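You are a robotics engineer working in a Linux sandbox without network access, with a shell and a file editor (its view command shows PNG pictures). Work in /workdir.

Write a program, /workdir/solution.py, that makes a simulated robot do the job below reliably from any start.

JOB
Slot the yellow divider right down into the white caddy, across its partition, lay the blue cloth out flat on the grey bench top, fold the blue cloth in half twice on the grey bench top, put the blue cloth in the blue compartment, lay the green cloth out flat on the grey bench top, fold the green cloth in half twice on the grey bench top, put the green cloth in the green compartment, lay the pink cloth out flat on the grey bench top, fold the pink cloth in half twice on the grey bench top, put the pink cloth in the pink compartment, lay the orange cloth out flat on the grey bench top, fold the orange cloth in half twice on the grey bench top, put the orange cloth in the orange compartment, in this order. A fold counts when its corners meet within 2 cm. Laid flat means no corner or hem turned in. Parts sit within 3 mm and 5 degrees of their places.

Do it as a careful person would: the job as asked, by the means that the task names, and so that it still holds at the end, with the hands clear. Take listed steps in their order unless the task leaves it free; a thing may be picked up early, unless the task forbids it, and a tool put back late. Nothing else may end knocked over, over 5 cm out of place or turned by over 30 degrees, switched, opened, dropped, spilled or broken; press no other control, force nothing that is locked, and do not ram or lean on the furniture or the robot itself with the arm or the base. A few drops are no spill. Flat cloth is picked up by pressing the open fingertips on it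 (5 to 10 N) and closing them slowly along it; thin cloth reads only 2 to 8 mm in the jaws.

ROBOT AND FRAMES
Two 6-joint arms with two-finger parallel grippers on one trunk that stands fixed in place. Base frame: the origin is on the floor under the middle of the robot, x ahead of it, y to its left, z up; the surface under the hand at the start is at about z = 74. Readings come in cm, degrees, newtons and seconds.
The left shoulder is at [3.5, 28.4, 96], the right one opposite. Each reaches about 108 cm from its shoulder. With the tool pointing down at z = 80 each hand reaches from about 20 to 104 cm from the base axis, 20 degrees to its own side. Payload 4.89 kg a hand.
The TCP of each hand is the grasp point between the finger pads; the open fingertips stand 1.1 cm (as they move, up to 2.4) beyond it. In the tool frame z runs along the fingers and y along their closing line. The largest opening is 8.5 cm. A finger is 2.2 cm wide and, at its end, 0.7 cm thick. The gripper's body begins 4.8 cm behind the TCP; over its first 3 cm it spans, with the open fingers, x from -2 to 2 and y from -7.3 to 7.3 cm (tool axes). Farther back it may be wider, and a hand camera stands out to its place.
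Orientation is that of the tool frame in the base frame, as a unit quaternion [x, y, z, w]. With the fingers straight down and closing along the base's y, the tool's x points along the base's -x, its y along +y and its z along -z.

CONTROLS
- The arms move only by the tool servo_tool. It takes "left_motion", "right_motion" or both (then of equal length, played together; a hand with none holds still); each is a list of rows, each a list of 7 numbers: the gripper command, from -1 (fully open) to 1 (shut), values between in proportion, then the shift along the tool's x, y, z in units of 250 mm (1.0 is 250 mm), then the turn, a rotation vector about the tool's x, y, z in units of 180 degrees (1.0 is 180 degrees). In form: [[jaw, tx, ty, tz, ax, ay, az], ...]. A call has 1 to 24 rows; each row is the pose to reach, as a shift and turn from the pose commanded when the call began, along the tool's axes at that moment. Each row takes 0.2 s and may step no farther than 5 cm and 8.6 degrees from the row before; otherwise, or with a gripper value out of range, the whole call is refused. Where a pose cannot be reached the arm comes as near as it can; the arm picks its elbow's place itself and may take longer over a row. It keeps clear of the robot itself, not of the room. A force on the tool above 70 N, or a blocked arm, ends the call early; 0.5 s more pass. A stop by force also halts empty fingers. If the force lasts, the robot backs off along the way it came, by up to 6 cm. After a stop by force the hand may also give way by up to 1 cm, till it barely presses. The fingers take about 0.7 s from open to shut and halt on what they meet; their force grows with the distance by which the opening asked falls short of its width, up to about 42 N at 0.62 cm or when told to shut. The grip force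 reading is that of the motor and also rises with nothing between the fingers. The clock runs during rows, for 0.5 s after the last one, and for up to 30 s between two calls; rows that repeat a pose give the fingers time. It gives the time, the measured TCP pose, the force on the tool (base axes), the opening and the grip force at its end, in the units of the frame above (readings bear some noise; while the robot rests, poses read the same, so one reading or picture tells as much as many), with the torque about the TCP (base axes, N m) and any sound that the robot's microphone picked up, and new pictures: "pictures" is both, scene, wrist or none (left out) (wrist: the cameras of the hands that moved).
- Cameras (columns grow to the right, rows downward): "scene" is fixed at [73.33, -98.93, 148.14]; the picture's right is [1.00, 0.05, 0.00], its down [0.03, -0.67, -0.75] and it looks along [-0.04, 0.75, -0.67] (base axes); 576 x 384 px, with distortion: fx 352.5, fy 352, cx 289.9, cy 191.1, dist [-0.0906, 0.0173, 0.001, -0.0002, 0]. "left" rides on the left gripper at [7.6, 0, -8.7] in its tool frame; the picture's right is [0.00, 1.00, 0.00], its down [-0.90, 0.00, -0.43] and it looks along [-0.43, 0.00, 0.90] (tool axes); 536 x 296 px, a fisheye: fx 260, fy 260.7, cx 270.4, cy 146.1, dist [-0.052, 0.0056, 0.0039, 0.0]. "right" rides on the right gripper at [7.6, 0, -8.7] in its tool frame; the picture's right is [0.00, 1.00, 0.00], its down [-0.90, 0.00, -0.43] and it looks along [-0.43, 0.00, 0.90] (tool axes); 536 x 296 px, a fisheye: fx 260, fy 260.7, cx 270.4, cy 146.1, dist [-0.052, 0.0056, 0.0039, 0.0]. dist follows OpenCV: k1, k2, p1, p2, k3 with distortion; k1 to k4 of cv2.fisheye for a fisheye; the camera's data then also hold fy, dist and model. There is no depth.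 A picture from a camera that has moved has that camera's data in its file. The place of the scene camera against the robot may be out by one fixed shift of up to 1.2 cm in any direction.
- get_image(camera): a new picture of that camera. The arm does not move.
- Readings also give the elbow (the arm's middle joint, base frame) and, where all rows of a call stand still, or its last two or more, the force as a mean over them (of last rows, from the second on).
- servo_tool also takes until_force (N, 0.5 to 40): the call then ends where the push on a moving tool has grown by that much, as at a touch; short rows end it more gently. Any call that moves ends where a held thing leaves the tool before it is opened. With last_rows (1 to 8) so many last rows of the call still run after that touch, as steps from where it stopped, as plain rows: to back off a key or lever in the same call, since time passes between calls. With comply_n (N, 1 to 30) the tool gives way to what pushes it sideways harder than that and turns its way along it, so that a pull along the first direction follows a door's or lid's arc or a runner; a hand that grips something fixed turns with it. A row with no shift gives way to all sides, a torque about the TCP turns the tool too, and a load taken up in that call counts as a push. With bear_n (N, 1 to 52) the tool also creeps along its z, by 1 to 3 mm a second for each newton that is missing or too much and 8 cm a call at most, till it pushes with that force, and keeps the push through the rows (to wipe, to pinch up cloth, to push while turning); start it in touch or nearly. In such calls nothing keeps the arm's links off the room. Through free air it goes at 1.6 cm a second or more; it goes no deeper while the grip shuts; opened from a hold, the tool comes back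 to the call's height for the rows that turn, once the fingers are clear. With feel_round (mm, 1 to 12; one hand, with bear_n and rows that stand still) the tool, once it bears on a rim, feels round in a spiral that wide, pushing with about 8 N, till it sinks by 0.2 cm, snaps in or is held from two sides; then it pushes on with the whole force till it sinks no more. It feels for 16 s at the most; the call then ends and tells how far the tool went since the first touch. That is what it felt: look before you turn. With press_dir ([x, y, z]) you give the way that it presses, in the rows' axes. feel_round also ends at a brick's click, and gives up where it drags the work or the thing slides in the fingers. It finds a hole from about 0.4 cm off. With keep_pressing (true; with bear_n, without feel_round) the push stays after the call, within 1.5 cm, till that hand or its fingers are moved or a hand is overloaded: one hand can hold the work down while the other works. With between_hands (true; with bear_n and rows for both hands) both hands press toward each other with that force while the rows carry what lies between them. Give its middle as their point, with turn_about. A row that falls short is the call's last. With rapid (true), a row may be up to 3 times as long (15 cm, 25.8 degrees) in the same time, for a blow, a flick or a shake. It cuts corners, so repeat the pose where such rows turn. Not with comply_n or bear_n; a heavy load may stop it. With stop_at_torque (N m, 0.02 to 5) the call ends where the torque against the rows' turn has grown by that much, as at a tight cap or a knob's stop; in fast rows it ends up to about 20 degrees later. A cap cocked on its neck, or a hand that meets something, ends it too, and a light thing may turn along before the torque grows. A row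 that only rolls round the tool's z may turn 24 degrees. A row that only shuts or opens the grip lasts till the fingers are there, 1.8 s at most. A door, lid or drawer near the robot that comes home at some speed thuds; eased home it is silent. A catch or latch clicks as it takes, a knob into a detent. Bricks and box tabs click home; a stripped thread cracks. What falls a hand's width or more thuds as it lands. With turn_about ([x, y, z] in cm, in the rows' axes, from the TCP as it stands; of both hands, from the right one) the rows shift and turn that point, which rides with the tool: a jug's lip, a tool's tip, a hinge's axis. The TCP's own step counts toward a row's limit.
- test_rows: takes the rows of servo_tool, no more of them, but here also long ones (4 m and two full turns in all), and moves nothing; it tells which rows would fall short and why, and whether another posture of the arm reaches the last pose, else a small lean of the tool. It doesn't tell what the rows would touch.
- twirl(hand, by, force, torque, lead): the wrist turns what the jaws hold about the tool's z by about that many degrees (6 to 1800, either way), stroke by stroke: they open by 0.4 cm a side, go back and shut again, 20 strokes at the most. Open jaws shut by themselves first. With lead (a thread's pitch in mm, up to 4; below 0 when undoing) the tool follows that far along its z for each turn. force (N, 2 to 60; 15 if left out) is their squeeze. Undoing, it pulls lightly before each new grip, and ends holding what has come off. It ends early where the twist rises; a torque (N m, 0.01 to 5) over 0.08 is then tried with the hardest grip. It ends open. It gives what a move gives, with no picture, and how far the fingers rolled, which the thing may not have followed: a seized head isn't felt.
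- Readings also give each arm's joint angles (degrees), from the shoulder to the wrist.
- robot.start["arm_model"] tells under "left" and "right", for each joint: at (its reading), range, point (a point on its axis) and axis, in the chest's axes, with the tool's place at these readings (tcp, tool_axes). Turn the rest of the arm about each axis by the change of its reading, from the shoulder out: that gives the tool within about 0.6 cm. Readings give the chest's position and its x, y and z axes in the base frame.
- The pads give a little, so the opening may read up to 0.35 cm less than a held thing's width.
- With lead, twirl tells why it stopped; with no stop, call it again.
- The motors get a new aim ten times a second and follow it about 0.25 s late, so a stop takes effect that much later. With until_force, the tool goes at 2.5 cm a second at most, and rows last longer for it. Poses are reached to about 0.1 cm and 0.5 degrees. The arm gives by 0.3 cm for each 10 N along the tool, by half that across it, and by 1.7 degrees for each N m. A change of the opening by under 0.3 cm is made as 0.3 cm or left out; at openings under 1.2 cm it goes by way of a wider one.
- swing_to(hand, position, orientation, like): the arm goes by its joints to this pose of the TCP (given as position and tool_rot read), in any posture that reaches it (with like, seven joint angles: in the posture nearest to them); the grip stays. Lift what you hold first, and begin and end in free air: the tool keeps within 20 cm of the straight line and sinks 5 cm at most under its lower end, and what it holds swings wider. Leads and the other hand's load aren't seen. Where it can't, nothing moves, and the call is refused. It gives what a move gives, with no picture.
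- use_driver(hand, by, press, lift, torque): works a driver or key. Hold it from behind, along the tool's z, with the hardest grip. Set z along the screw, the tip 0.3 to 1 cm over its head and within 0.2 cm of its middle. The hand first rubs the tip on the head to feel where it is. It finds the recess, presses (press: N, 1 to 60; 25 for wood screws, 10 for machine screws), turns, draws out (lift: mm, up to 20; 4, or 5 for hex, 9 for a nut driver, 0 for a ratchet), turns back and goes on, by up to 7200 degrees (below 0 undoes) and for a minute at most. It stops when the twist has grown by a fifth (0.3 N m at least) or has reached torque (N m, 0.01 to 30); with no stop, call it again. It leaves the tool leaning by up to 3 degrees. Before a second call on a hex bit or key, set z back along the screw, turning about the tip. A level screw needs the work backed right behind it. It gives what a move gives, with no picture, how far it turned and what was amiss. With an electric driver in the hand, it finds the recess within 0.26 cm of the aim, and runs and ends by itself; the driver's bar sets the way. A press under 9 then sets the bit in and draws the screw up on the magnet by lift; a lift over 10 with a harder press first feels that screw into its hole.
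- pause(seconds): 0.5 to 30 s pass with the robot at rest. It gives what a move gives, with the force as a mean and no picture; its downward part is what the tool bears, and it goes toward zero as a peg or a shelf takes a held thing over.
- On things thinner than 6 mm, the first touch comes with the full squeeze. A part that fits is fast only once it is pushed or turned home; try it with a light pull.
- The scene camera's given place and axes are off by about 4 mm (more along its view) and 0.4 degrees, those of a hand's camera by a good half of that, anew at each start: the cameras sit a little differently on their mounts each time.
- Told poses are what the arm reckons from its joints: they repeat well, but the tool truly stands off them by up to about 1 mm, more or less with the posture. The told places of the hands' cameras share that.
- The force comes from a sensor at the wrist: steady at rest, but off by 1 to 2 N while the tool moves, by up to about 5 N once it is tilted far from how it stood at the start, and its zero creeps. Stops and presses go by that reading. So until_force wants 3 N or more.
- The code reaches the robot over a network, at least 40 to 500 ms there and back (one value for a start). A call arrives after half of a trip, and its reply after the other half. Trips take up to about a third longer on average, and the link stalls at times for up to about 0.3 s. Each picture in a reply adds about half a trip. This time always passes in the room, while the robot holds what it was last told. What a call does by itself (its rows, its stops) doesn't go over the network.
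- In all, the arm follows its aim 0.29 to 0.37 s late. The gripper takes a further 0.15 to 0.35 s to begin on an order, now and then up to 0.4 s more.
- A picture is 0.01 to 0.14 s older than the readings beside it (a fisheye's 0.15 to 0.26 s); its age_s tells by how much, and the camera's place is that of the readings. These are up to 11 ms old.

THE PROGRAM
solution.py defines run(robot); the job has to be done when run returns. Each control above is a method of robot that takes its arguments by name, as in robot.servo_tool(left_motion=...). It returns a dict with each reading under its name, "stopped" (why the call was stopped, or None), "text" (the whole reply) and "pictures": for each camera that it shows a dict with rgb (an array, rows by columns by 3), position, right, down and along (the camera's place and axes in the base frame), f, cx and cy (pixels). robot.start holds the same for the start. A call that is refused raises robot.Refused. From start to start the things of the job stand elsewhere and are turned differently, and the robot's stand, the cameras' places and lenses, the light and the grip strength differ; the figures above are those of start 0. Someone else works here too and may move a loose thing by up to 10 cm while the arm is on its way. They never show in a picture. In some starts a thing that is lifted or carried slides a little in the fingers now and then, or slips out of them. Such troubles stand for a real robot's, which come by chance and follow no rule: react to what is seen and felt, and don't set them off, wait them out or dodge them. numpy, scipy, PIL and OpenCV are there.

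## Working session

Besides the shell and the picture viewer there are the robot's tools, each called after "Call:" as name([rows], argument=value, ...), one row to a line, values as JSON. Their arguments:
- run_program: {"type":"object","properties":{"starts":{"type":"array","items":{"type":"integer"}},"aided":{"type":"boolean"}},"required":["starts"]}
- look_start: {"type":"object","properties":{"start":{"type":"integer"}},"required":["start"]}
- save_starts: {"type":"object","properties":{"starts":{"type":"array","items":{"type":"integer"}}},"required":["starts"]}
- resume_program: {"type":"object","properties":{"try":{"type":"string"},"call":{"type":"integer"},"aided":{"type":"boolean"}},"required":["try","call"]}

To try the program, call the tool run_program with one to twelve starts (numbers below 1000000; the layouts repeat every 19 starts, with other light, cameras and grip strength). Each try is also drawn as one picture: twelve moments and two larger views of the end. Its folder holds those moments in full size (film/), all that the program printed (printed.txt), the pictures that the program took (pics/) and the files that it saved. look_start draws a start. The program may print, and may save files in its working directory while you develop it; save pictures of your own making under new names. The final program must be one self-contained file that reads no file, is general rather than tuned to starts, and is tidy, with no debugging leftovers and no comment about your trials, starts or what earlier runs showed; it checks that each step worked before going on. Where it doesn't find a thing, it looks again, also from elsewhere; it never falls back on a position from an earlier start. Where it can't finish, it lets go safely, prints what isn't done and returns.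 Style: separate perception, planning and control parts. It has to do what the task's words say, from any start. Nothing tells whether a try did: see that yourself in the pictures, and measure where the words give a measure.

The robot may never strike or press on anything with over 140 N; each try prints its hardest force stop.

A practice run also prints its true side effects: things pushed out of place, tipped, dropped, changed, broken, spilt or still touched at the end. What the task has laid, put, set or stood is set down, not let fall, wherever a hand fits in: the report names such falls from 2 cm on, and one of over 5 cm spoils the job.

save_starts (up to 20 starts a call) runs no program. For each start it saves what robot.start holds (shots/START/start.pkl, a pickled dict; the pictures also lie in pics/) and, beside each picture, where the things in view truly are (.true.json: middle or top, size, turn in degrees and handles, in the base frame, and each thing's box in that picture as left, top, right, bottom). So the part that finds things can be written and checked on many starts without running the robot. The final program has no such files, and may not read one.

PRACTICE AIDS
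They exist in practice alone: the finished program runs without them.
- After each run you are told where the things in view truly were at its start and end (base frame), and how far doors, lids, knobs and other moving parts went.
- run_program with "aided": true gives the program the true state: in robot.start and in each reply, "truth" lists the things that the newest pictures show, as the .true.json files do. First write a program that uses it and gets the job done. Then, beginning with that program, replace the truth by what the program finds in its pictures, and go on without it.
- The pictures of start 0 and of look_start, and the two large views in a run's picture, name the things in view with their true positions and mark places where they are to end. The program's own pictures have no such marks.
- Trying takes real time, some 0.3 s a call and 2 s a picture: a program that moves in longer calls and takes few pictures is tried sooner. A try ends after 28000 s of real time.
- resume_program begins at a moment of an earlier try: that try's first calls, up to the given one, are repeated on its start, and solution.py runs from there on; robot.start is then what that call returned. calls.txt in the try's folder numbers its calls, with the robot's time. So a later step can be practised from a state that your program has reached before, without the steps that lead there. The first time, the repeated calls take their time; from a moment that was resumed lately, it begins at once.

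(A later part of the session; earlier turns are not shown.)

```bash
cd /workdir && cat src/p4_clothplan.py src/p5_control.py
```

```text
# ---- handling the divider --------------------------------------------------------------

DIVIDER_GRIP = np.array([-1.9, 0.0, 2.3])  # beside the middle, so that the fingers clear the partition


def divider_grip(divider, opening=0.0):
    return Pose(divider.to_base(DIVIDER_GRIP), divider.yaw, -divider.dip, opening)


def divider_seat(caddy):
    return Placed(caddy.to_base([0, 0, DIVIDER_SIZE[2] / 2]), wrap(caddy.yaw, 180))


def slotting(seat):
    """The hand's poses that work the divider in, weaving so that it finds its way: first the far end into its slot,
    then the near end, then the notch over the partition."""
    rim = CADDY_HEIGHT - CADDY_FLOOR
    along, across, about_end = np.array([[1, 0, 0, 0, 0], [0, 1, 0, 0, 0], [0, 0.5, 0, -np.degrees(1 / DIVIDER_SIZE[0]), 0]])

    def weave(first, last, way, swings):
        return [(x, 0, z, 0, dip) + swing * way for (x, z, dip), swing in zip(np.linspace(first, last, len(swings)), swings)]

    points = [(-0.3, 0, rim + 1.8, 0, 3.5),
              *weave((-0.3, rim + 1.05, 3.5), (-0.3, rim + 0.4, 3.5), across, [0.25, -0.25] * 3),
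              *weave((-0.15, rim + 0.2, 3.5), (0.5, rim - 0.8, 3.5), across, [0.25, -0.25] * 3 + [0.17, -0.12, 0.07, 0]),
              *weave((0.5, rim - 0.8, 3), (0.65, rim - 0.8, -0.3), about_end, 0.6 * np.sin(np.linspace(0, 4 * np.pi, 33))),
              *weave((0.3, rim / 2 + 0.15, 0), (0.3, rim / 2 - 0.6, 0), along, [0.3, -0.3] * 3 + [0]), (0.3, 0, -0.4, 0, 0)]
    return [divider_grip(Placed(seat.to_base(point[:3]), seat.yaw + point[3], point[4])) for point in points]


# ---- handling cloth --------------------------------------------------------------------

IN_JAWS = 1.7  # how much of a pinched cloth is drawn up between the fingers
HEM = 2.3  # how far from its edge a cloth is pinched
FOLDED_DROP = 10.3  # how far a twice folded cloth hangs below the fingertips


@dataclass(frozen=True)
class Track:
    """A straight way over a surface for one hand, or for two side by side."""
    origin: np.ndarray
    way: np.ndarray
    yaws: dict
    sense: float = 0.0  # 1 where the left hand keeps to the left of the way, -1 where the right one does
    span: float = 0.0
    splay: float = 0.0  # how far two hands lean away from each other

    def at(self, along, height, tilt=0.0, opening=0.0):
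        """The hands' poses at a point of the track; with a positive tilt the wrists go ahead."""
        poses = {}
        for hand, yaw in self.yaws.items():
            outward = self.sense * SIDE[hand] * leftward(self.way)
            xy = self.origin[:2] + along * self.way + outward * self.span / 2
            poses[hand] = touching(xy, self.origin[2] + height, yaw, opening, tilt * self.way + self.splay * outward)
        return poses

    def moved(self, middle, by, ahead):
        """The track turned by an angle, with its origin so far ahead of a place."""
        way = direction(heading(self.way) + by)
        return replace(self, origin=middle + ahead * at_height(way, 0), way=way,
                       yaws={hand: yaw + by for hand, yaw in self.yaws.items()})

    def spanning(self, span):
        return replace(self, span=span, splay=float(np.clip(2 * (19 - span), 0, 16)))


@dataclass(frozen=True)
class Laying:
    """How a cloth is taken up, hung from the hands and laid down along a track, up to the track's origin."""
    grips: dict
    track: Track
    free: float  # how far the cloth hangs below the fingertips
    drag: float  # how far its end is drawn over the surface
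    tilt: float
    height: float = 0.3

    def turned(self, way):
        """How a direction in the cloth lies once the cloth has been laid down."""
        hand, grip = next(iter(self.grips.items()))
        return direction(heading(way) + self.track.yaws[hand] - grip.yaw)

    def hanging(self, clearance=2.5):
        return self.track.at(-self.free - self.drag - 2, self.free + clearance)

    def ascent(self, reach):
        lifts = [{hand: pose.raised(share * (self.free + 1.5)).but(opening=0.0) for hand, pose in self.grips.items()}
                 for share in (1, 0.75, 0.5, 0.25)]
        return [next(filter(reach.allows, lifts), lifts[-1]), self.hanging()]

    def descent(self):
        at, free = self.track.at, self.free
        return [at(-free - self.drag, free), at(-free - self.drag / 2, free - 1.5), at(-free, free - 3),
                at(-1.5, 3, self.tilt), at(0, self.height, self.tilt)]

    def retreat(self, opening):
        return self.track.at(0.3 + self.tilt / 12, self.height + 3.6 - self.tilt / 16, self.tilt, opening)

    def landmarks(self, reach):
        return [self.grips, *self.ascent(reach), self.descent()[-1], self.retreat(2.4)]

    def suits(self, reach):
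        stages = [reach.with_rests(stage) for stage in self.landmarks(reach)]
        return reach.allows(*stages) and reach.passes(*stages[1:3])


@dataclass(frozen=True)
class Stowing(Laying):
    """A laying that begins with a clamp on a folded cloth's crease and leads over the caddy's walls."""
    crease: Track = None

    def ascent(self, reach):
        clearance = DIVIDER_SIZE[2] + 3
        return [self.crease.at(-4, self.free), self.crease.at(-4, self.free + clearance), self.hanging(clearance)]

    def descent(self):
        return [self.hanging(), *super().descent()]


@dataclass(frozen=True)
class Stroking:
    """How each hand turns out a piece of hem: one finger holds the cloth at a track's origin, the other pushes on."""
    tracks: list

    def at(self, height, tilt, opening):
        return {hand: pose for track in self.tracks
                for hand, pose in track.at(0.6 * (opening - 1.5), height, tilt, opening).items()}

    def approach(self):
        return [self.at(1.2, 0, 1.5), self.at(0.7, -3.5, 1.5), self.at(0.2, -3.5, 1.5)]

    def push(self):
        return [self.at(0.2, -3.5, opening) for opening in (1.5, *np.linspace(1.5, FULL_OPENING, 10), FULL_OPENING)]

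    def landmarks(self, reach):
        return [self.at(7, 0, 1.5), self.at(0, 0, 1.5), self.at(0, 0, FULL_OPENING)]

    def suits(self, reach):
        return reach.allows(*self.landmarks(reach))


def in_order(options):
    return [plan for _, plan in sorted(options, key=lambda option: option[0])]


def work_spot(room, reach):
    """The place with the most room for the flat cloth where both hands can work on it."""
    xy, cell = room.bench.xy, room.bench.CELL
    steps = np.arange(-20, 20.1, cell)
    margin = np.maximum(abs(steps)[:, None], abs(steps)) - CLOTH_SIDE / 2
    crowding = cv2.filter2D(room.hindrance, -1, np.float32(np.exp(-np.maximum(margin - 1, 0) / 2)))
    cost = crowding * cell ** 2 + 0.04 * norm(xy - [55, 0]) ** 2
    near = norm(xy - [55, 0]) < 30
    for spot in at_height(xy[near][np.argsort(cost[near])[::5]], reach.bench_z):
        track = Track(spot, direction(0), {"left": -90, "right": 90}, 1, 20)
        if reach.allows(track.at(CLOTH_SIDE / 2 + 6, CLOTH_SIDE)):
            return spot
    raise Trouble("there is no room on the bench")


def place_aside(spot, room):
    """A free place behind the work spot."""
    return min((spot + [23, shift, 0] for shift in range(-15, 26, 5)),
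               key=lambda place: room.crowding(rectangle(place, 0, 22, 22)))


def bite(corner, forward, z):
    """Where to pinch beside a corner so as to hold one of its sides level, the way that side runs, and the way in."""
    side = corner.ahead if forward else corner.behind
    inward = leftward(side) if forward else -leftward(side)
    other = corner.behind if forward else corner.ahead
    narrowing = np.clip(HEM * (other @ side) / max(other @ inward, 0.3), -0.5, 2.0)
    return at_height(corner.tip + (2.8 + narrowing) * side + HEM * inward, z), side, inward


def two_hand_spreads(bites, spot, reach, room):
    """The ways to spread a cloth by the hem between two bites, the easiest first."""
    free = CLOTH_SIDE - HEM - IN_JAWS
    options = []
    for sense, flips, lean in itertools.product((1, -1), ((0, 0), (0, 1), (1, 0)), (0, 10, 18)):
        held = dict(zip(HANDS, bites[::sense]))
        chord = held["right"][0] - held["left"][0]
        swing = wrap(heading(chord) + 90)
        yaws = {hand: SIDE[hand] * (180 * flip - 90) for hand, flip in zip(HANDS, flips)}
        track = Track(spot, np.array([sense, 0.0]), yaws, sense).spanning(np.clip(norm(chord) - 1.5, 9, 19))
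        grips = {}
        for hand, (place, side, _) in held.items():
            yaw = yaws[hand] + swing + wrap(heading(side) - heading(SIDE[hand] * chord))
            grips[hand] = touching(place, place[2], yaw, 3.6, -lean * direction(yaw) * (direction(yaw) @ side))
        if abs(swing) < 125 and reach.allows(grips):
            cost = abs(swing) + 60 * sum(flips) + 2 * lean + 15 * sense - 8 * min(reach.gap(grips), 5)
            options += [(cost - 3 * tilt - 8 * drag, Laying(grips, track.moved(spot, 0, free - CLOTH_SIDE / 2), free, drag, tilt))
                        for tilt, drag in itertools.product((40, 25), (7, 4))]
    return in_order(options)


def one_hand_spreads(bites, spot, reach, room):
    """The ways to hang a cloth from one of some bites and lay it down again, the easiest first."""
    half = CLOTH_SIDE / np.sqrt(2)
    free = 2 * half - HEM - IN_JAWS - 1
    beds = [(spot + [0, shift, 0], bearing) for bearing in (-115, -90, -65, 65, 90, 115) for shift in (-5, 0, 5, 10)]
    costs = [room.crowding(rectangle(middle, bearing, 2 * half + 12, 20)) + norm(middle - spot) + abs(abs(bearing) - 90) / 6
             for middle, bearing in beds]
    options = []
    for hand, (place, side, inward), lean, facing in itertools.product(HANDS, bites, (0, 15, -15), (1, -1)):
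        yaw = wrap(heading(facing * side), about=reach.bearing(hand, place))
        grips = {hand: touching(place, place[2], yaw, 3.6, lean * direction(yaw))}
        if reach.allows(grips, {hand: grips[hand].raised(7)}):
            for cost, (middle, bearing) in zip(costs, beds):
                by = wrap(yaw + bearing - heading(inward), about=reach.bearing(hand, middle)) - yaw
                track = Track(middle, inward, {hand: yaw}).moved(middle, by, free - half)
                options.append((cost + abs(by) / 15 + abs(lean), Laying(grips, track, free, 4, 30)))
    return in_order(options)


def pair_promise(cloth, first, second, laid):
    """How likely two corners, anticlockwise in this order, are the two ends of a hem that isn't turned in."""
    chord = second.tip - first.tip
    run = (second.place - first.place) % cloth.perimeter
    bends = [abs(wrap(heading(way) - heading(chord))) for way in (first.ahead, -second.behind)]
    doubt = ((max(norm(chord) - CLOTH_SIDE - 0.5, 0) / 1.5) ** 2 + (max(run - CLOTH_SIDE - 1, 0) / 7) ** 2
             + (max(CLOTH_SIDE - 3 - run, 0) / 3.5) ** 2 + (max(max(bends) - 45, 0) / 30) ** 2)
    if cloth.opened > 0.72:
        doubt += np.clip(CLOTH_SIDE - 1.5 - norm(chord), 0, 3) + 2 * (1 - cross(unit(chord), laid))
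    return np.sqrt(first.promise * second.promise) * (np.exp(-doubt / 2) + 0.02) * (13 < norm(chord) < 33)


def spreads(cloth, spot, reach, room, shunned, laid, most_hands):
    """The ways to open a cloth out, the most promising first.

    They keep off the shunned places. 'laid' is the way that the cloth was last laid down, or zero.
    """
    hull = cv2.convexHull(np.float32(cloth.outline))[:, 0]
    corners, lifted = [], laid.any()
    for corner in cloth.corners():
        promise = corner.promise + (0.15 if lifted else 0.02) * corner.pointed * (depth_inside(hull, corner.tip) < 1)
        promise *= 0.2 ** sum(norm(corner.tip - place) < 5 for place in shunned)
        corners.append(replace(corner, promise=promise / (1 + room.crowding(rectangle(corner.tip, 0, 5, 5)) / 4)))
    choices = [(-corner.promise * (0.03 if lifted else 0.2) * min(norm(corner.tip - cloth.middle) / 14, 1.2),
                (one_hand_spreads, corner, corner)) for corner in corners]
    if most_hands == 2:
        choices += [(-pair_promise(cloth, *pair, laid), (two_hand_spreads, *pair))
                    for pair in itertools.permutations(corners, 2)]
    for planner, first, second in in_order(choice for choice in choices if choice[0] < 0):
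        bites = bite(first, True, reach.bench_z), bite(second, False, reach.bench_z)
        if all(room.fingers_fit(place) for place, _, _ in bites):
            yield from itertools.islice((plan for plan in planner(bites, spot, reach, room) if plan.suits(reach)), 4)


def hems_to_stroke(cloth, laid, stroked):
    """The near and the far hem, as far as they are worth stroking out; the one that was held last comes first."""
    options = []
    for hem in cloth.hems():
        times = sum(hem.outward @ way > 0.7 for way in stroked)
        need = max(hem.nicks + hem.short * (1 if hem.outward @ laid > 0 else 0.7))
        if abs(hem.outward[0]) > 0.7 and times < 2 and len(stroked) < 3 and (need > 0.6 or not stroked):
            options.append((0.5 * times - need if stroked else -hem.outward @ laid, hem))
    return in_order(options)


def strokings(hem, z):
    """The ways to stroke out both ends of a hem; where a corner is missing, the stroke turns toward it."""
    for share in (1, 0):
        tracks = []
        for hand, k in zip(HANDS, np.argsort(-hem.ends[:, 1])):
            inward = unit(hem.ends[1 - k] - hem.ends[k])
            fan = share * np.clip((hem.nicks[k] - 0.4) / (hem.short[k] + 0.5), 0, 0.8)
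            way = unit(hem.outward - fan * inward)
            back = np.clip(hem.short[k] + 2 * hem.nicks[k] + 1 + fan, 4.6 + fan, 9)
            origin = hem.ends[k] + 2.1 * (1 - fan) * inward - back * way
            tracks.append(Track(at_height(origin, z), way, {hand: wrap(heading(way) + 90, 180, -90 * SIDE[hand])}))
        yield Stroking(tracks)


def midlines(frame, z, inset):
    """The tracks that put both hands on a midline of a frame, with their cameras outward."""
    middles = (frame + np.roll(frame, -1, 0)) / 2 - frame.mean(0)
    for to_left, sense in itertools.product(middles, (1, -1)):
        swing = wrap(heading(to_left) - 90)
        if abs(swing) < 100:
            yield Track(at_height(frame.mean(0), z), -sense * leftward(unit(to_left)),
                        {hand: swing - 90 * SIDE[hand] for hand in HANDS}, sense, 2 * (norm(to_left) - inset)), swing


def first_folds(cloth, spot, room, laid):
    """The ways to lift the flat cloth by its midline and lay it down doubled, turned to suit the second fold.

    The half that ends up underneath loses length in the bend, so the pinch lies a little behind the midline.
    """
    free = CLOTH_SIDE / 2 - IN_JAWS
    options = []
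    for (line, swing), across, tilt, shift in itertools.product(
            midlines(cloth.frame, spot[2], 1.9), (-75, -60, -45, 45, 60, 75), (35, 20, 5), (0, -5, 5)):
        middle = spot + [0, shift, 0]
        track = line.moved(middle, across - swing, free + 0.7 - CLOTH_SIDE / 4)
        bed = rectangle(middle[:2] - 2 * track.way, heading(track.way), 22, CLOTH_SIDE + 4)
        cost = (abs(swing) + abs(across - swing) / 4 + abs(abs(across) - 65) - 2 * tilt + 60 * (line.way @ laid)
                + abs(shift) + room.crowding(bed))
        options.append((cost, Laying(line.at(-0.3, 0, 0, 3.4), track, free, 8, tilt, 1.6)))
    return in_order(options)


def second_folds(cloth, spot):
    """The ways to lift the doubled cloth by its short midline and lay it down doubled again."""
    options = []
    for (line, swing), splay in itertools.product(midlines(cloth.frame, spot[2], 2.1), (6, 9, 12, 16, 20)):
        if line.span < CLOTH_SIDE / 2:
            line = replace(line, splay=splay)
            track = line.moved(spot, -swing, FOLDED_DROP + 0.7 - CLOTH_SIDE / 4)
            cost = 5 * splay + abs(swing) + 5 * line.sense * np.sign(spot[0] - 48)
            options.append((cost, Laying(line.at(-0.45, 0.3, 0, 5.3), track, FOLDED_DROP, 8, 0, 0.7)))
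    return in_order(options)


def stowings(cloth, laid, open_corner, goal, reach):
    """The ways to take a folded cloth by its crease, which lies the way it was laid, and lay it down about a goal."""
    middles = (cloth.frame + np.roll(cloth.frame, -1, 0)) / 2
    rear, front = middles[np.argmin(middles @ laid)], middles[np.argmax(middles @ laid)]
    way = unit(front - rear)
    place = at_height(rear + FOLDED_DROP * way, reach.bench_z)
    options = []
    for hand, quarter, side in itertools.product(HANDS, (90, -90), (0, 90, 180, 270)):
        yaw = wrap(heading(way) + quarter, about=reach.bearing(hand, place))
        crease = Track(place, way, {hand: yaw})
        by = wrap(goal.yaw + side + quarter, about=reach.bearing(hand, goal.position)) - yaw
        track = crease.moved(goal.position + at_height(direction(heading(open_corner) + by), 0), by, FOLDED_DROP - 6)
        options.append((abs(by) + abs(yaw) / 4 + norm(goal.position - reach.base[hand]),
                        Stowing(crease.at(2, 0.2, 5, 4.5), track, FOLDED_DROP, 4.5, 0, 1.0, crease)))
    return in_order(options)


# ======================================================================================
# Control
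# ======================================================================================

class Arms:
    """Moves the hands through poses of the base frame, and takes pictures."""

    MOST_ROWS = 24

    def __init__(self, robot):
        self.robot = robot
        self.reply = robot.start
        self.opening = {hand: self.width(hand) if self.width(hand) > 1.0 else 0.0 for hand in HANDS}
        self.tint = {}
        self.mount_error = {}

    def width(self, hand):
        return min(self.reply[f"{hand}_gripper_width"], FULL_OPENING)

    def pose(self, hand):
        axes = Rotation.from_quat(self.reply[f"{hand}_tool_rot"]).as_matrix()
        yaw, pitch, roll = Rotation.from_matrix(axes @ np.diag([-1.0, 1.0, -1.0])).as_euler("ZYX", degrees=True)
        joints = self.reply[f"{hand}_joint angles"]
        yaw = wrap(yaw, about=SIDE[hand] * (joints[-1] - joints[0]))
        return Pose(np.array(self.reply[f"{hand}_position"], float), yaw, -pitch, self.opening[hand], roll)

    def poses(self, hands=HANDS):
        return {hand: self.pose(hand) for hand in hands}

    def view_of(self, camera, picture):
        if camera not in self.tint:
            self.tint[camera] = View.tint_of(picture)
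        return View(picture, self.tint[camera], self.mount_error.get(camera))

    def look(self, camera):
        return self.view_of(camera, self.robot.get_image(camera=camera)["pictures"][camera])

    def jaw_command(self, opening):
        return 1 - 2 * np.clip(opening, LEAST_OPENING, FULL_OPENING) / FULL_OPENING if opening > 0.01 else 1.0

    def rows(self, paths):
        """The controls' arguments for equally long lists of poses, one row for each."""
        motions = {}
        for hand, now in self.poses(paths).items():
            rows, turned = motions.setdefault(f"{hand}_motion", []), np.zeros(3)
            for pose in paths[hand]:
                short = Rotation.from_matrix(now.axes.T @ pose.axes).as_rotvec() / np.pi
                long = short - 2 * unit(short)
                turned = short if norm(short - turned) <= norm(long - turned) else long
                shift = now.axes.T @ (pose.position - now.position) / 25.0
                rows.append(np.r_[self.jaw_command(pose.opening), shift, turned].tolist())
        return motions

    def paths(self, stages, step, step_turn=8.0):
        """Divides the straight ways between stages into rows. Each stage gives poses for the same hands."""
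        paths = {hand: [pose] for hand, pose in self.poses(stages[0]).items()}
        for stage in stages:
            legs = {hand: (paths[hand][-1], stage[hand]) for hand in paths}
            count = int(np.ceil(max(max(norm(b.position - a.position) / step, 1,
                                        np.hypot(abs(b.yaw - a.yaw) + abs(b.roll - a.roll), b.lean - a.lean) / step_turn)
                                    for a, b in legs.values())))
            for hand, (a, b) in legs.items():
                paths[hand] += [a.toward(b, (row + 1) / count) for row in range(count)]
        return {hand: path[1:] for hand, path in paths.items()}

    def can_follow(self, stages):
        """Asks the robot whether the arms would get through the stages."""
        paths = {hand: path[:self.MOST_ROWS] for hand, path in self.paths(stages, 100, 120).items()}
        try:
            reply = self.robot.test_rows(**self.rows(paths))
        except self.robot.Refused:
            return True
        return not any(f"{hand} hand would fall short" in reply for hand in HANDS)

    def play(self, paths, **options):
        """Plays equally long lists of poses. Gives why it stopped, or None."""
        try:
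            self.reply = self.robot.servo_tool(**self.rows(paths), **options)
        except self.robot.Refused as refusal:
            raise Trouble(f"a move was refused ({refusal})") from refusal
        for hand, path in paths.items():
            self.opening[hand] = path[-1].opening
        return self.reply["stopped"]

    def move(self, stages, step=4.5, **options):
        """Moves hands together along straight lines through stages. Gives why it stopped, or None."""
        paths = self.paths(stages, step)
        while any(paths.values()):
            part = {hand: path[:self.MOST_ROWS] for hand, path in paths.items()}
            stopped, done = self.play(part, **options), self.MOST_ROWS
            if stopped and "left the tool" in stopped and all(self.opening[hand] > 0 for hand in part):
                done = int(np.argmin(sum(norm([pose.position for pose in path] - self.pose(hand).position)
                                         for hand, path in part.items())))
            elif stopped:
                return stopped
            elif "bear_n" not in options and not self.arrive({hand: path[-1] for hand, path in part.items()}, step):
                return "a hand fell short of its goal"
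            paths = {hand: path[done:] for hand, path in paths.items()}
        return None

    def is_at(self, hand, goal):
        now = self.pose(hand)
        return norm(now.position - goal.position) < 1.0 and abs(now.yaw - goal.yaw) + abs(now.lean - goal.lean) < 5

    def arrive(self, goals, step):
        """Whether the hands are at their goals, or get there at a second go."""
        if not all(self.is_at(*item) for item in goals.items()):
            self.play({hand: path[:self.MOST_ROWS] for hand, path in self.paths([goals] * 2, step).items()})
        return all(self.is_at(*item) for item in goals.items())

    def follow(self, stages, **options):
        """A move that has to reach its end."""
        stopped = self.move(stages, **options)
        if stopped:
            raise Trouble(stopped)

    def shut(self, hands, rows=3, **options):
        """Shuts the fingers in even steps, with the hands at rest."""
        return self.play({hand: [now.but(opening=width) for width in
                                 (*np.linspace(now.opening, LEAST_OPENING, rows), 0.0, 0.0)]
                          for hand, now in self.poses(hands).items()}, **options)

    def open(self, hands, opening):
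        self.play({hand: [now.but(opening=opening)] * 2 for hand, now in self.poses(hands).items()})
```

```bash
cd /workdir && cat src/p6_hands.py src/p7_job.py
```

```text
class Hands:
    """What the hands do over the bench."""

    def __init__(self, arms, reach):
        self.arms, self.reach = arms, reach

    def route(self, *stages):
        """The way to the first of some stages and on through the others; a hand that has no part in them rests."""
        now = self.arms.poses()
        route = self.reach.route(now, stages[0]) + [self.reach.with_rests(stage, now) for stage in stages[1:]]
        moving = [hand for hand in HANDS
                  if hand in stages[0] or not all(self.arms.is_at(hand, stage[hand]) for stage in route)]
        return [{hand: stage[hand] for hand in moving} for stage in route]

    def travel(self, *stages):
        self.arms.follow(self.route(*stages))

    def choose(self, plans):
        """The first of some plans that the arms can carry out."""
        for plan in itertools.islice((plan for plan in plans if plan.suits(self.reach)), 40):
            if self.arms.can_follow(self.route(*plan.landmarks(self.reach))):
                return plan
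        raise Trouble("the arms cannot get at it")

    def lifts(self, hands, *heights):
        return [{hand: now.raised(height) for hand, now in self.arms.poses(hands).items()} for height in heights]

    def holding(self, least=0.02):
        return [hand for hand in HANDS if self.arms.opening[hand] == 0 and self.arms.width(hand) > least]

    def check_hold(self, hands, least=0.02):
        if len(self.holding(least)) < len(hands):
            raise Trouble("the fingers hold nothing")

    def feel(self, hand, point, yaw, above=1.2, press=4):
        """Presses the shut fingertips on a surface at about a point. Gives the surface's height."""
        pose = touching(point, point[2], yaw)
        self.travel({hand: pose.raised(above)})
        self.arms.move([{hand: pose.raised(-1.0)}], step=0.25, until_force=press)
        self.arms.move(self.lifts([hand], 0, 0, 0), bear_n=press)
        return self.arms.pose(hand).tips[2]

    # ---- the divider ----

    def take(self, hand, grip):
        self.arms.follow([{hand: grip}], step=0.5, until_force=8)
        self.arms.shut([hand])
        self.check_hold([hand])

    def carry(self, hand, goal):
        """Lifts what a hand holds straight up to a goal's height, and takes it there."""
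        self.arms.follow([{hand: self.arms.pose(hand).at(z=goal.position[2])}, {hand: goal}, {hand: goal}], step=2)
        self.check_hold([hand])

    def slot(self, hand, seat):
        """Works the held divider down toward its seat. Gives how far above it the divider has stopped."""
        self.arms.move([{hand: pose} for pose in slotting(seat)], step=0.3, until_force=18)
        self.check_hold([hand])
        return self.arms.pose(hand).position[2] - divider_grip(seat).position[2]

    def put_back(self, hand, grip):
        self.carry(hand, grip.raised(7))
        self.arms.move([{hand: grip}], step=0.4, until_force=8)

    # ---- cloth ----

    def pinch(self, poses):
        """Presses the open fingertips on cloth, shuts them along it and lifts a little."""
        self.travel(*({hand: pose.raised(height) for hand, pose in poses.items()} for height in (0.9, 0.4, 0.18)))
        self.arms.shut(poses, rows=int(1.4 * max(pose.opening for pose in poses.values()) + 0.6), bear_n=7)
        self.arms.move(self.lifts(poses, 0.25, 0.3, 0.35, 0.5, 3))
        self.check_hold(poses, 0.12)

    def lay(self, plan, opening=2.4):
        """Lays the hanging cloth down and lets go of it."""
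        self.check_hold(plan.grips)
        self.arms.follow(plan.descent(), step=2.7)
        self.arms.open(plan.grips, opening)
        self.arms.move([plan.retreat(opening)], step=2)

    def spread(self, plan):
        """Lifts a cloth till it hangs free, and lays it down along the plan's track."""
        self.pinch(plan.grips)
        self.arms.follow(plan.ascent(self.reach), step=4)
        self.lay(self.stretch(plan) if len(plan.grips) == 2 else plan, 1.5)

    def stretch(self, plan):
        """Draws the hands apart till the cloth between them is just taut. Gives the plan for that span."""
        widest = replace(plan, track=plan.track.spanning(1.3 * CLOTH_SIDE))
        self.arms.move([widest.hanging()], step=0.2, until_force=3)
        left, right = self.arms.poses().values()
        return replace(plan, track=plan.track.spanning(norm(left.tips - right.tips) - 0.4))

    def stroke(self, plan):
        self.travel(*plan.approach())
        self.arms.follow(plan.push(), bear_n=5)

    def fold(self, plan):
        self.pinch(plan.grips)
        self.arms.follow(plan.ascent(self.reach), step=2.7)
        self.lay(plan)

    def clamp(self, crease):
        """Takes a folded cloth by its crease: one finger stands on the cloth, the other scrapes the crease up to it.

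        Jaws that stay wide hold a hollow loop, which the inner layers would slide out of; they grip again, tilted.
        """
        self.travel(*(crease.at(2.25, height, 5, 4.5) for height in (1.5, 0.6, 0.2)))
        openings = 4.5, 4.5, *np.linspace(4.5, LEAST_OPENING, 7)
        self.arms.move([crease.at(opening / 2, 0.2, 5, opening) for opening in openings], bear_n=5)
        for tilt, next_tilt in ((5, 32), (32, -25), (-25, 15), (15, None)):
            self.arms.move([crease.at(0.3, 0.2, tilt)] * 3)
            self.arms.move([crease.at(0.3, 0.4, tilt), crease.at(0, 1.5, tilt)])
            if next_tilt is None or not self.holding(0.62):
                break
            self.arms.move([crease.at(0.3, 0.3, tilt)])
            self.arms.open(crease.yaws, 2.4)
            self.arms.move([crease.at(0.3, 0.25, next_tilt, opening) for opening in (2.4, 1.9, LEAST_OPENING)])
        self.check_hold(crease.yaws, 0.12)

    def let_go(self, spot):
        """Opens and clears the hands. A cloth that hangs from them is first laid down about a spot."""
        held = self.arms.poses(self.holding())
        if any(pose.tips[2] > spot[2] + 5 for pose in held.values()):
            shift = spot - np.mean([pose.tips for pose in held.values()], 0)
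            stages = [{hand: self.reach.drawn_in(hand, pose.but(position=pose.position + by)) for hand, pose in held.items()}
                      for by in (at_height(shift, 0) - [7, 0, 0], shift + [7, 0, 2])]
            self.arms.move(self.route(*stages), step=2.7)
        self.arms.open(HANDS, 3.0)
        self.arms.move([{hand: self.reach.drawn_in(hand, now.raised(8)) for hand, now in self.arms.poses().items()}])


class Lookout:
    """Takes the hands' cameras to where they are needed, and keeps what they have shown."""

    def __init__(self, hands):
        self.hands, self.arms, self.reach = hands, hands.arms, hands.reach
        self.bench = BenchMap()
        self.caddy = None
        self.bare_labels = set(CLOTHS)
        self.hand = "right"  # the leading hand, which is the one on the caddy's side

    @property
    def z(self):
        return self.reach.bench_z

    def look_from(self, hand, pose):
        pose = self.reach.drawn_in(hand, pose)
        self.arms.move(self.hands.route({hand: pose}, {hand: pose}))
        return self.arms.look(hand)

    def look_down(self, xy, height):
        """Takes a picture from over a place, with the leading hand where it can get there."""
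        options = {hand: self.reach.lookout(hand, xy, self.z + height, self.arms.pose(hand).yaw) for hand in HANDS}
        hand = min(HANDS, key=lambda hand: options[hand][0] + 5 * (hand != self.hand))
        view = self.look_from(hand, options[hand][1] or self.reach.rest(hand))
        if self.caddy:
            self.bench.update(view, self.z)
        return view

    def search(self, name, spot, first_views):
        """Gives what 'spot' finds in the first picture that shows it, looking over the whole bench if need be."""
        further = (self.look_down(xy, 50) for xy in ((60, -40), (75, -15), (45, -15), (45, 25), (75, 25)))
        for view in itertools.chain(first_views, further):
            found = spot(view)
            if found:
                return found, view
        raise Trouble(f"the {name} is nowhere to be seen")

    def note_caddy(self, caddy):
        self.caddy = caddy
        self.bench.solids["caddy"] = rectangle(caddy.position, caddy.yaw, CADDY_SIDE + 2, CADDY_SIDE + 2)

    def see_caddy(self):
        caddy, view = self.search("caddy", lambda view: spot_caddy(view, self.z),
                                  [self.look_down(self.caddy.position[:2], 42)])
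        if self.bare_labels:
            self.note_caddy(measure_caddy([view], caddy, self.bare_labels)[0])
        elif norm(caddy.position - self.caddy.position) > 1.5:
            self.note_caddy(caddy)
        return view

    def survey(self):
        """Finds the caddy, and from it the bench's height and the true place of the leading hand's camera."""
        self.note_caddy(self.search("caddy", lambda view: spot_caddy(view, self.z), [self.arms.look("scene")])[0])
        self.hand = min(HANDS, key=lambda hand: norm(self.caddy.position - self.reach.base[hand]))
        views, side = [self.see_caddy()], SIDE[self.hand]
        for inward, height, yaw, lean in ((8, 32, 90, -22), (0, 20, 0, -18), (-4, 30, -90, -22), (34, 30, -90, 8)):
            place = self.caddy.position[:2] - [0, side * inward]
            views.append(self.look_from(self.hand, viewpoint(place, self.z + height, -side * yaw, lean)))
        caddy, _ = measure_caddy(views, self.caddy, calibrate=True, height_leeway=5)
        floor = self.hands.feel(self.hand, caddy.to_base([*LABELS["blue"], 0]), 0.0)
        caddy, self.arms.mount_error[self.hand] = measure_caddy(
            views, Placed(at_height(caddy.position, floor), caddy.yaw), calibrate=True)
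        self.note_caddy(caddy)
        self.reach.bench_z = floor - CADDY_FLOOR
        return views

    def see_divider(self):
        """Measures the caddy, and the divider in its stand."""
        views = self.survey()
        divider, _ = self.search("upright divider", lambda view: spot_divider(view, self.z + 5.8), views)
        divider = measure_divider(views, replace(divider, yaw=wrap(divider.yaw, 180)))
        self.bench.solids["stand"] = rectangle(divider.position, divider.yaw, *STAND_SIZE)
        return divider

    def see_cloth(self, colour, height, thickness, near=None):
        """Looks at a cloth, from elsewhere if need be, till its whole outline shows. None if it isn't on the bench."""
        elsewhere = [(55, 0), (75, 25), (75, -25), (50, 35)]
        cloth = None
        for _ in range(7):
            near = self.bench.place_of(colour) if near is None else near
            if near is None and not elsewhere:
                break
            near = elsewhere.pop(0) if near is None else near
            cloth = find_cloth(self.look_down(near, height), colour, self.z + thickness, near, self.bench.solids["caddy"])
            if cloth and cloth.whole:
                break
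            near, height = cloth and cloth.middle, min(height + 5, 55)
        return cloth


# ======================================================================================
# The job
# ======================================================================================

class Step:
    def __init__(self, lookout):
        self.lookout, self.hands, self.arms, self.reach = lookout, lookout.hands, lookout.arms, lookout.reach


class DividerStep(Step):
    """Takes the divider from its stand and slots it into the caddy."""

    name = "slotting the divider into the caddy"

    def do(self):
        divider = None
        for _ in range(5):
            try:
                self.carry_in(divider or self.lookout.see_divider())
            except Trouble as trouble:
                print(f"The divider needs another go: {trouble}.")
            divider = self.feel_in_slot() if self.lookout.caddy else None
            if divider and abs(divider_seat(self.lookout.caddy).to_own(divider.to_base(DIVIDER_ENDS))[:, 2]).max() < 0.3:
                return
        raise Trouble("the divider would not go home")

    def holds(self, view):
        return divider_in_place(view, divider_seat(self.lookout.caddy))

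    def carry_in(self, divider):
        """Carries the divider into its slot, or back to where it stood if it doesn't go in."""
        hand, caddy = self.lookout.hand, self.lookout.caddy
        if not divider_in_place(self.lookout.look_from(hand, divider_grip(divider, 3.0).raised(4)), divider):
            raise Trouble("it has been moved")
        try:
            self.hands.take(hand, divider_grip(divider, 3.0))
            self.hands.carry(hand, slotting(divider_seat(caddy))[0])
            view = self.arms.look(hand)
            if sum(label_in_place(view, caddy, colour) for colour in CLOTHS) < 2:
                raise Trouble("the caddy has been moved")
            if self.hands.slot(hand, divider_seat(caddy)) > 0.6:
                raise Trouble("it has not found its slot")
        except Trouble:
            if self.hands.holding():
                self.hands.put_back(hand, divider_grip(divider))
            raise
        finally:
            self.arms.open([hand], 3.0)

    def feel_in_slot(self):
        """The divider's pose, from a press on either end, if it stands in its slot. Otherwise None."""
        if not self.holds(self.lookout.see_caddy()):
            return None
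        hand, seat = self.lookout.hand, divider_seat(self.lookout.caddy)
        tops = seat.to_base(DIVIDER_ENDS + [0, 0, DIVIDER_SIZE[2] / 2])
        near, far = (self.hands.feel(hand, top, seat.yaw - 90 * SIDE[hand], CADDY_HEIGHT + 0.5) - top[2] for top in tops)
        return Placed(seat.to_base([0, 0, (near + far) / 2]), seat.yaw, heading([norm(tops[1] - tops[0]), near - far]))


class ClothStep(Step):
    """Lays a cloth out, folds it twice and puts it away. Where a part of that turns out badly, it starts afresh."""

    MOST_ATTEMPTS, MOST_MOVES = 7, 45
    PATIENCE = 4  # after so many fruitless spreads with two hands the cloth is hung from one corner

    def __init__(self, lookout, colour):
        super().__init__(lookout)
        self.colour = colour
        self.name = f"laying out, folding and putting away the {colour} cloth"
        self.moves = iter(range(self.MOST_MOVES))
        self.patience = self.PATIENCE
        self.clearings = 3  # how often another cloth may yet be laid aside
        self.leeway = 0.0  # how much of the checks' safety margin is given up
        self.near = None  # where the cloth was last laid down
        self.laid = np.zeros(2)  # the way that it was laid down
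        self.shunned = []  # the places where pinching it is of no use
        self.stroked = []  # the hems that have been stroked out since

    def do(self):
        for attempt in range(self.MOST_ATTEMPTS):
            self.leeway = 0.07 * attempt
            try:
                return self.stow(*self.fold_again(self.fold(self.lay_flat())))
            except Trouble as trouble:
                self.recover(trouble)
        raise Trouble(f"the {self.colour} cloth went wrong time after time")

    def holds(self, view):
        return label_covered(view, self.lookout.caddy, self.colour)

    def recover(self, trouble):
        print(f"The {self.colour} cloth needs another go: {trouble}.")
        self.hands.let_go(self.spot())

    def room(self):
        return Room(self.lookout.bench, self.colour)

    def spot(self):
        return work_spot(self.room(), self.reach)

    def note_laid(self, spot, plan):
        self.lookout.bench.forget(self.colour)
        self.near, self.laid, self.shunned, self.stroked = spot[:2], plan.track.way, [], []

    def see(self, height, thickness):
        cloth = self.lookout.see_cloth(self.colour, height, thickness, self.near)
        if cloth is None:
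            raise Trouble("it is not on the bench")
        return cloth

    # ---- laying out ----

    def lay_flat(self):
        """Spreads and smooths the cloth till nothing is turned in. Gives the flat cloth."""
        limit = -0.05
        for _ in self.moves:
            try:
                cloth = self.lookout.see_cloth(self.colour, 38 if self.near is None else 48, 0.15, self.near)
                if cloth is None:
                    self.take_out()
                    continue
                if cloth.opened > 0.8 or cloth.opened > 0.66 and cloth.dent() < 2.5:
                    limit, self.patience = min(limit + 0.04, 0.4), self.PATIENCE
                    if cloth.unevenness() > (limit if self.stroked else -0.25) and self.stroke(cloth):
                        continue
                    if cloth.unevenness() <= limit:
                        return cloth
                if not self.make_room():
                    self.spread(cloth, self.spot())
            except Trouble as trouble:
                self.recover(trouble)
        raise Trouble("it would not lie flat")

    def spread(self, cloth, spot):
        most_hands = 2 if self.patience > 0 else 1
        plan = self.hands.choose(spreads(cloth, spot, self.reach, self.room(), self.shunned, self.laid, most_hands))
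        try:
            self.hands.spread(plan)
        except Trouble:
            missed = [hand for hand in plan.grips if hand not in self.hands.holding(0.12)]
            self.shunned += [plan.grips[hand].xy for hand in missed or plan.grips]
            raise
        self.patience = self.patience - 1 if len(plan.grips) == 2 else self.PATIENCE
        self.note_laid(spot, plan)

    def stroke(self, cloth):
        """Strokes out the hem that needs it most. Gives whether there was one to be tried."""
        hems = hems_to_stroke(cloth, self.laid, self.stroked)
        if hems:
            self.stroked.append(hems[0].outward)
            self.hands.stroke(self.hands.choose(strokings(hems[0], self.reach.bench_z)))
        return bool(hems)

    def make_room(self):
        """Lays another cloth aside if it lies where this one is to be laid out. Gives whether there was one."""
        spot = self.spot()
        others = set(self.lookout.bench.cloths_in(rectangle(spot, 0, CLOTH_SIDE, CLOTH_SIDE))) - {self.colour}
        if not others or self.clearings == 0:
            return False
        self.clearings -= 1
        other = ClothStep(self.lookout, min(others))
        cloth, room = other.see(42, 0.15), other.room()
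        plan = self.hands.choose(spreads(cloth, spot, self.reach, room, [], other.laid, 1))
        self.hands.pinch(plan.grips)
        self.arms.follow(plan.ascent(self.reach)[:1], step=4)
        self.hands.let_go(place_aside(spot, room))
        self.lookout.look_down(spot[:2] + [15, 0], 48)
        return True

    def take_out(self):
        """Takes the cloth out of the caddy and lays it on the bench."""
        view, spot = self.lookout.see_caddy(), self.spot()
        caddy = self.lookout.caddy
        for place in places_in_caddy(view, caddy, self.colour):
            if all(norm(place[:2] - tried) > 2 for tried in self.shunned):
                self.shunned.append(place[:2])
                bites = [(place, direction(caddy.yaw + by), direction(caddy.yaw + by + 90)) for by in (0, 90)]
                plan = self.hands.choose(one_hand_spreads(bites, spot, self.reach, self.room()))
                self.hands.spread(plan)
                self.lookout.bare_labels.add(self.colour)
                return self.note_laid(spot, plan)
        raise Trouble("it is nowhere to be seen")

    # ---- folding and putting away ----

    def fold(self, flat):
        spot = self.spot()
        plan = self.hands.choose(first_folds(flat, spot, self.room(), self.laid))
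        self.hands.fold(plan)
        self.note_laid(spot, plan)
        cloth = self.see(42, 0.4)
        self.shunned = [corner for corner in cloth.frame if (corner - cloth.middle) @ self.laid > 0]
        if cloth.first_fold_error(self.laid) > self.leeway:
            raise Trouble("the corners of the first fold don't meet")
        return cloth

    def fold_again(self, doubled):
        """Gives the folded cloth and the direction of the corner where its four own corners lie."""
        spot = self.spot()
        plan = self.hands.choose(second_folds(doubled, spot))
        self.hands.fold(plan)
        open_corner = -unit(plan.turned(self.laid) + plan.track.way)
        self.note_laid(spot, plan)
        cloth = self.see(30, 0.7)
        self.shunned = [corner for corner in cloth.frame if unit(corner - cloth.middle) @ open_corner < 0.7]
        self.patience = 0
        if cloth.second_fold_error(open_corner) > self.leeway:
            raise Trouble("the corners of the second fold don't meet")
        return cloth, open_corner

    def stow(self, cloth, open_corner):
        caddy = self.lookout.caddy
        goal = Placed(caddy.to_base([*LABELS[self.colour], 0]), caddy.yaw)
        plan = self.hands.choose(stowings(cloth, self.laid, open_corner, goal, self.reach))
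        self.hands.clamp(plan.crease)
        self.arms.follow(plan.ascent(self.reach), step=2.7)
        if not label_in_place(self.arms.look(*plan.grips), caddy, self.colour):
            self.hands.let_go(self.spot())
            self.lookout.see_caddy()
            raise Trouble("the caddy has been moved")
        self.hands.lay(plan)
        self.lookout.bench.forget(self.colour)
        self.lookout.bare_labels.discard(self.colour)
        view = self.lookout.look_down(goal.position[:2], 30)
        if stowing_error(view, caddy, self.colour, plan.turned(open_corner)) > 2 * self.leeway:
            self.take_out()
            raise Trouble("it did not stay folded in its compartment")


def run(robot):
    lookout = Lookout(Hands(Arms(robot), Reach(robot.start)))
    steps = [DividerStep(lookout)] + [ClothStep(lookout, colour) for colour in CLOTHS]
    done = []
    try:
        for step in steps:
            step.do()
            done.append(step)
        view = lookout.see_caddy()
        done = [step for step in steps if step.holds(view)]
    except Trouble as trouble:
        print(f"Giving up: {trouble}.")
    with contextlib.suppress(Trouble):
        lookout.hands.travel(lookout.reach.with_rests({}, lookout.arms.poses()))
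    undone = [step.name for step in steps if step not in done]
    print("Not done: " + "; ".join(undone) + "." if undone else "The job is done.")
```

```bash
cd /workdir && cat src/dev.py src/dev2.py src/dev3.py sheet.py lg.sh; nproc; ls runs | tail -20
```

```text
# ---- dev only
import time as _time, pickle as _pickle, traceback as _tb
_LOG = open("log.txt", "w"); _T0 = _time.time(); TRUTH = {}; _N = [0]
def print(*x):
    _LOG.write(" ".join(map(str, x)) + "\n"); _LOG.flush()
np.set_printoptions(precision=2, suppress=True, linewidth=200)
def which(robot):
    x, y, _ = TRUTH["white cloth caddy"]["centre"]; return round(x - 64), round(y + 42)
def _note(r):
    t = r.get("truth")
    if t:
        for x in (t.get("things") if isinstance(t, dict) else t): TRUTH[x["name"]] = x
class Stop(BaseException): pass
CAP = [1800]
class Spy:
    def __init__(s, robot):
        s._r = robot; s.start = robot.start; s.Refused = robot.Refused; _note(robot.start); s.last = robot.start
    def __getattr__(s, name):
        def call(**kw):
            if _time.time() - _T0 > CAP[0] and name == "test_rows": raise Stop
            _N[0] += 1
            r = getattr(s._r, name)(**kw); _note(r)
            who = ">".join(f.name for f in _tb.extract_stack()[-7:-1] if f.name not in ("play", "move", "go", "<module>", "_run_code", "_run_module_as_main", "run", "wrapped"))
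            if name == "get_image":
                p = r["pictures"][kw["camera"]]
                _pickle.dump(dict(pic=p, cam=kw["camera"], truth=dict(TRUTH), who=who), open(f"v{_N[0]:04d}.pkl", "wb"))
                print(f"  #{_N[0]} {who} {kw['camera']}")
            elif name == "test_rows": print(f"  #{_N[0]} test", max(map(len, kw.values())), r["text"][:300].replace("\n", " | "))
            elif "clock" in r:
                hs = [h for h in HANDS if h + "_motion" in kw]
                extra = [e for e in r["text"].split("chest axes")[-1].split("\n")[1:] if not e.startswith("truth")]
                print(f"  #{_N[0]} {_time.time()-_T0:.0f}s t={r['clock']} {who}", *[f"| {h[0]} {r[h+'_position']} F{r.get(h+'_mean force', r[h+'_contact_force'])} w{r[h+'_gripper_width']} g{r[h+'_grip_force']}" for h in hs], *([">>", extra] if extra else []))
            return r
        return call
def show(name):
    t = TRUTH.get(name)
    if t: print("TRUE", name, *([t["own_corners"], t["lies_open"], t["top_z"]] if "own_corners" in t else [t["centre"], t["yaw"], t.get("tilt")]))
def dist(name):
    t = TRUTH.get(name + " cloth")
    if not t or "own_corners" not in t: return "?"
    c = np.array(t["own_corners"]); return f"{[round(float(norm(c[i, :2] - c[j, :2])), 1) for i, j in ((0, 1), (1, 2), (2, 3), (3, 0), (0, 2), (1, 3))]} {(c[:, 2] - 74).round(1)} {t['lies_open']} top{round(t['top_z'] - 74, 1)}".replace(",", "")
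def _after(cls, name, f):
    o = getattr(cls, name)
    def wrapped(self, *a, **k):
        r = None
        try: r = o(self, *a, **k); return r
        finally: f(self, r, *a)
    setattr(cls, name, wrapped)
def _seen(self, c, colour, height, thickness, *a):
    head = "SEE", _N[0], colour, thickness, "|", f"t{self.arms.reply['clock']:.0f}"
    if c is None: print("VAR NOCLOTH")
    elif thickness < 0.3 and c.opened < 0.78: print(*head, round(c.opened, 2))
    else: print(*head, f"u{c.unevenness():.2f}" if thickness < 0.3 else f"{c.sides.round(1)} d{c.dent():.1f}", "| T", dist(colour))
_after(Lookout, "see_cloth", _seen)
_LOOK = [0]
_after(Arms, "look", lambda *a: _LOOK.__setitem__(0, _N[0]))
def _chosen(self, p, *a):
    if p is None: return
    f = lambda g: [(h[0], *[round(float(x), 1) for x in (*q.tips[:2], q.yaw, q.lean)]) for h, q in g.items()]
    if isinstance(p, Stroking): print("PLAN", _LOOK[0], repr(f(p.at(0, 0, 1.5))), "|", "st" + "/".join(f"{heading(t.way):.0f}" for t in p.tracks))
    else: print("PLAN", _LOOK[0], repr(f(p.grips)), "|", len(p.grips), f"way{heading(p.track.way):.0f} ", f"t{p.tilt}" * (p.tilt not in (0, 40)), f"d{p.drag}" * (p.drag == 4))
_after(Hands, "choose", _chosen)
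_after(Hands, "pinch", lambda self, r, poses: print("W", [self.arms.width(h) for h in poses]))
_after(Hands, "clamp", lambda self, r, c: print("W", [self.arms.width(h) for h in c.yaws]))
_after(Hands, "stretch", lambda self, r, p: r and print("SPAN", round(r.track.span)))
_after(Hands, "slot", lambda self, r, *a: print("VAR SLOT", r and round(r, 2), self.arms.reply["clock"]))
_after(DividerStep, "feel_in_slot", lambda self, r: (print("FELT", r and (r.position, round(r.dip, 2))), show("yellow divider")))
_after(Cloth, "first_fold_error", lambda self, r, w: print(f"E{r:.2f}"))
_after(Cloth, "second_fold_error", lambda self, r, w: print(f"E{r:.2f} st{self.stagger(w):.1f}"))
_se = stowing_error
def stowing_error(view, caddy, colour, w):
    r = _se(view, caddy, colour, w); print("SEE", _N[0], colour, 1.0, f"| E{r:.2f} | T", dist(colour)); return r
def label_in_place(view, caddy, colour):
    print(f"L{view.share_of(colour, caddy.to_base(along_sides(on_label(colour, LABEL_SIDE - 1.6), 10))):.2f}"); return True
_run = run
def run(robot):
    try: _run(Spy(robot))
    except Stop: print("VAR STOP")
    except Exception: print("VAR", _tb.format_exc()[-700:])
_AM = {'left': {'at': [10.23, 14.58, 0.0, 92.03, 106.61, 90.01, 10.23], 'range': [[-170.0, 170.0], [-95.0, 112.0], [0.0, 0.0], [2.0, 164.0], [-66.0, 273.0], [-170.0, 170.0], [-175.0, 175.0]], 'point': [[6.0, 42.0, 0.0], [3.55, 28.42, 0.0], [3.55, 28.42, 0.0], [16.41, 39.41, 41.13], [53.37, 32.74, 29.92], [51.12, 20.24, 29.92], [60.96, 18.47, 19.92]], 'axis': [[0.0, 0.0, -1.0], [0.1776, 0.9841, 0.0], [0.0, 0.0, 0.0], [0.1776, 0.9841, 0.0], [-0.1776, -0.9841, 0.0], [0.9841, -0.1776, -0.0001], [0.0001, -0.0003, 1.0]], 'slides': [False, False, False, False, False, False, False], 'tcp': [60.96, 18.47, 5.72], 'tool_axes': [[-1.0,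 0.0, 0.0001], [0.0, 1.0, 0.0003], [-0.0001, 0.0003, -1.0]]}, 'right': {'at': [-4.86, -7.1, 0.0, 104.7, 97.55, 89.95, -4.87], 'range': [[-170.0, 170.0], [-95.0, 112.0], [0.0, 0.0], [2.0, 164.0], [-66.0, 273.0], [-170.0, 170.0], [-175.0, 175.0]], 'point': [[6.0, -42.0, 0.0], [7.17, -28.25, 0.0], [7.17, -28.25, 0.0], [0.83, -40.86, 42.17], [39.54, -44.15, 36.98], [40.62, -31.49, 36.98], [50.57, -32.33, 26.98]], 'axis': [[0.0, 0.0, 1.0], [0.0846, 0.9964, 0.0], [0.0, 0.0, 0.0], [0.0846, 0.9964, 0.0], [-0.0846, -0.9964, 0.0], [-0.9964, 0.0846, 0.0009], [-0.0009, 0.0009, -1.0]], 'slides': [False, False, False, False, False, False, False], 'tcp': [50.56, -32.32, 12.77], 'tool_axes': [[-1.0, -0.0003, 0.0009], [-0.0003, 1.0, 0.0009], [-0.0009, 0.0009, -1.0]]}}
def resumed(robot):
    robot = Spy(robot); robot.start = dict(robot.start)
    robot.start.setdefault("arm_model", _AM)
    lo = Lookout(Hands(Arms(robot), Reach(robot.start))); lo.arms.look("scene")
    lo.note_caddy(Placed(at_height(np.array(TRUTH["grey bench top"]["top"]) - [6, 29.3, 0], 74.37), 0.0)); lo.reach.bench_z = 73.92
    lo.bench.solids["stand"] = rectangle(lo.caddy.position + [0, 21, 0], 0, *STAND_SIZE)
    return lo
import sys,ast
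from tv import *
run=sys.argv[1]; cols=int(sys.argv[2]) if len(sys.argv)>2 else 9; only=sys.argv[3].split(',') if len(sys.argv)>3 else None; T=[]
quiet=len(sys.argv)>4
for d in sorted(glob.glob(f'runs/{run}' if 'start' in run else f'runs/{run}_*')):
    if not quiet: print('\n==',d[5:],end='')
    L=open(d+'/log.txt').read().split('\n'); plans={}; [plans.setdefault(int(l.split()[1]),[]).extend(ast.literal_eval(l.split(' ',2)[2].split('|')[0])) for l in L if l.startswith('PLAN')]
    for l in L:
        if l.startswith('  #') or not l: continue
        if l.startswith('PLAN'): l='>'+l.split('|')[1]
        if not quiet: print(('\n' if l.startswith(('SEE','VAR')) else '')+' '.join(l.replace(',','').split()).replace('[ ','[').replace('SEE ',''),end=' ')
        if l.startswith('SEE'):
            _,n,cl,th=l.split()[:4]; n=int(n); th=float(th)
            if only and str(th) not in only and cl not in only: continue
            f=f'{d}/v{n:04d}.pkl'; x=load(f); t=x['truth'].get(cl+' cloth')
            c=find_cloth(x['view'],cl,74+th,t['centre'] if t else x['view'].position,CAD(x['truth']) if th<1 else None)
            half=20 if th<.3 else 15 if th<.6 else 10
            top=TopView(x['view'],74+th,c.middle if c else x['view'].position,half,half/110); im,px=draw(top)
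            for k,p in enumerate(t['own_corners'] if t else []): cv2.circle(im,px(p),3,(0,255,255) if p[2]<74.9 else (255,255,0),1)
            if c and th<.3:
                for k in c.corners():
                    if k.promise>0.05: cv2.putText(im,f"{k.promise*100:.0f}",px(k.tip),0,0.4,(0,0,200),1)
            for h,a,b,yaw,_ in plans.get(n,[]): cv2.polylines(im,[np.array([px(q) for q in rectangle((a,b),yaw,2.2,4)])],True,(255,255,255))
            cv2.putText(im,f"{d.split('start')[1]}#{n}",(2,11),0,0.45,(0,0,255),1); T.append(im)
if T: mont(T,'v/a.png',cols,1)
#!/bin/bash
awk -v a=$2 -v b=$3 '{n=substr($1,2)+0} /^  #/ && n>=a && n<=b && $2!="test"' runs/$1/log.txt | sed 's/ [0-9]*s t=/ /; s/[a-z_]*>\([a-z_]\)/\1/g; s/ g[0-9.]*//g; s/, / /g' | cut -c1-${4:-170}
2
014_start122
014_start123
015_start133
015_start134
015_start135
015_start137
015_start144
015_start146
016_start134
017_start133
018_start134
019_start134
020_start134
021_start134
022_start152
022_start155
022_start158
022_start159
022_start169
022_start170
```

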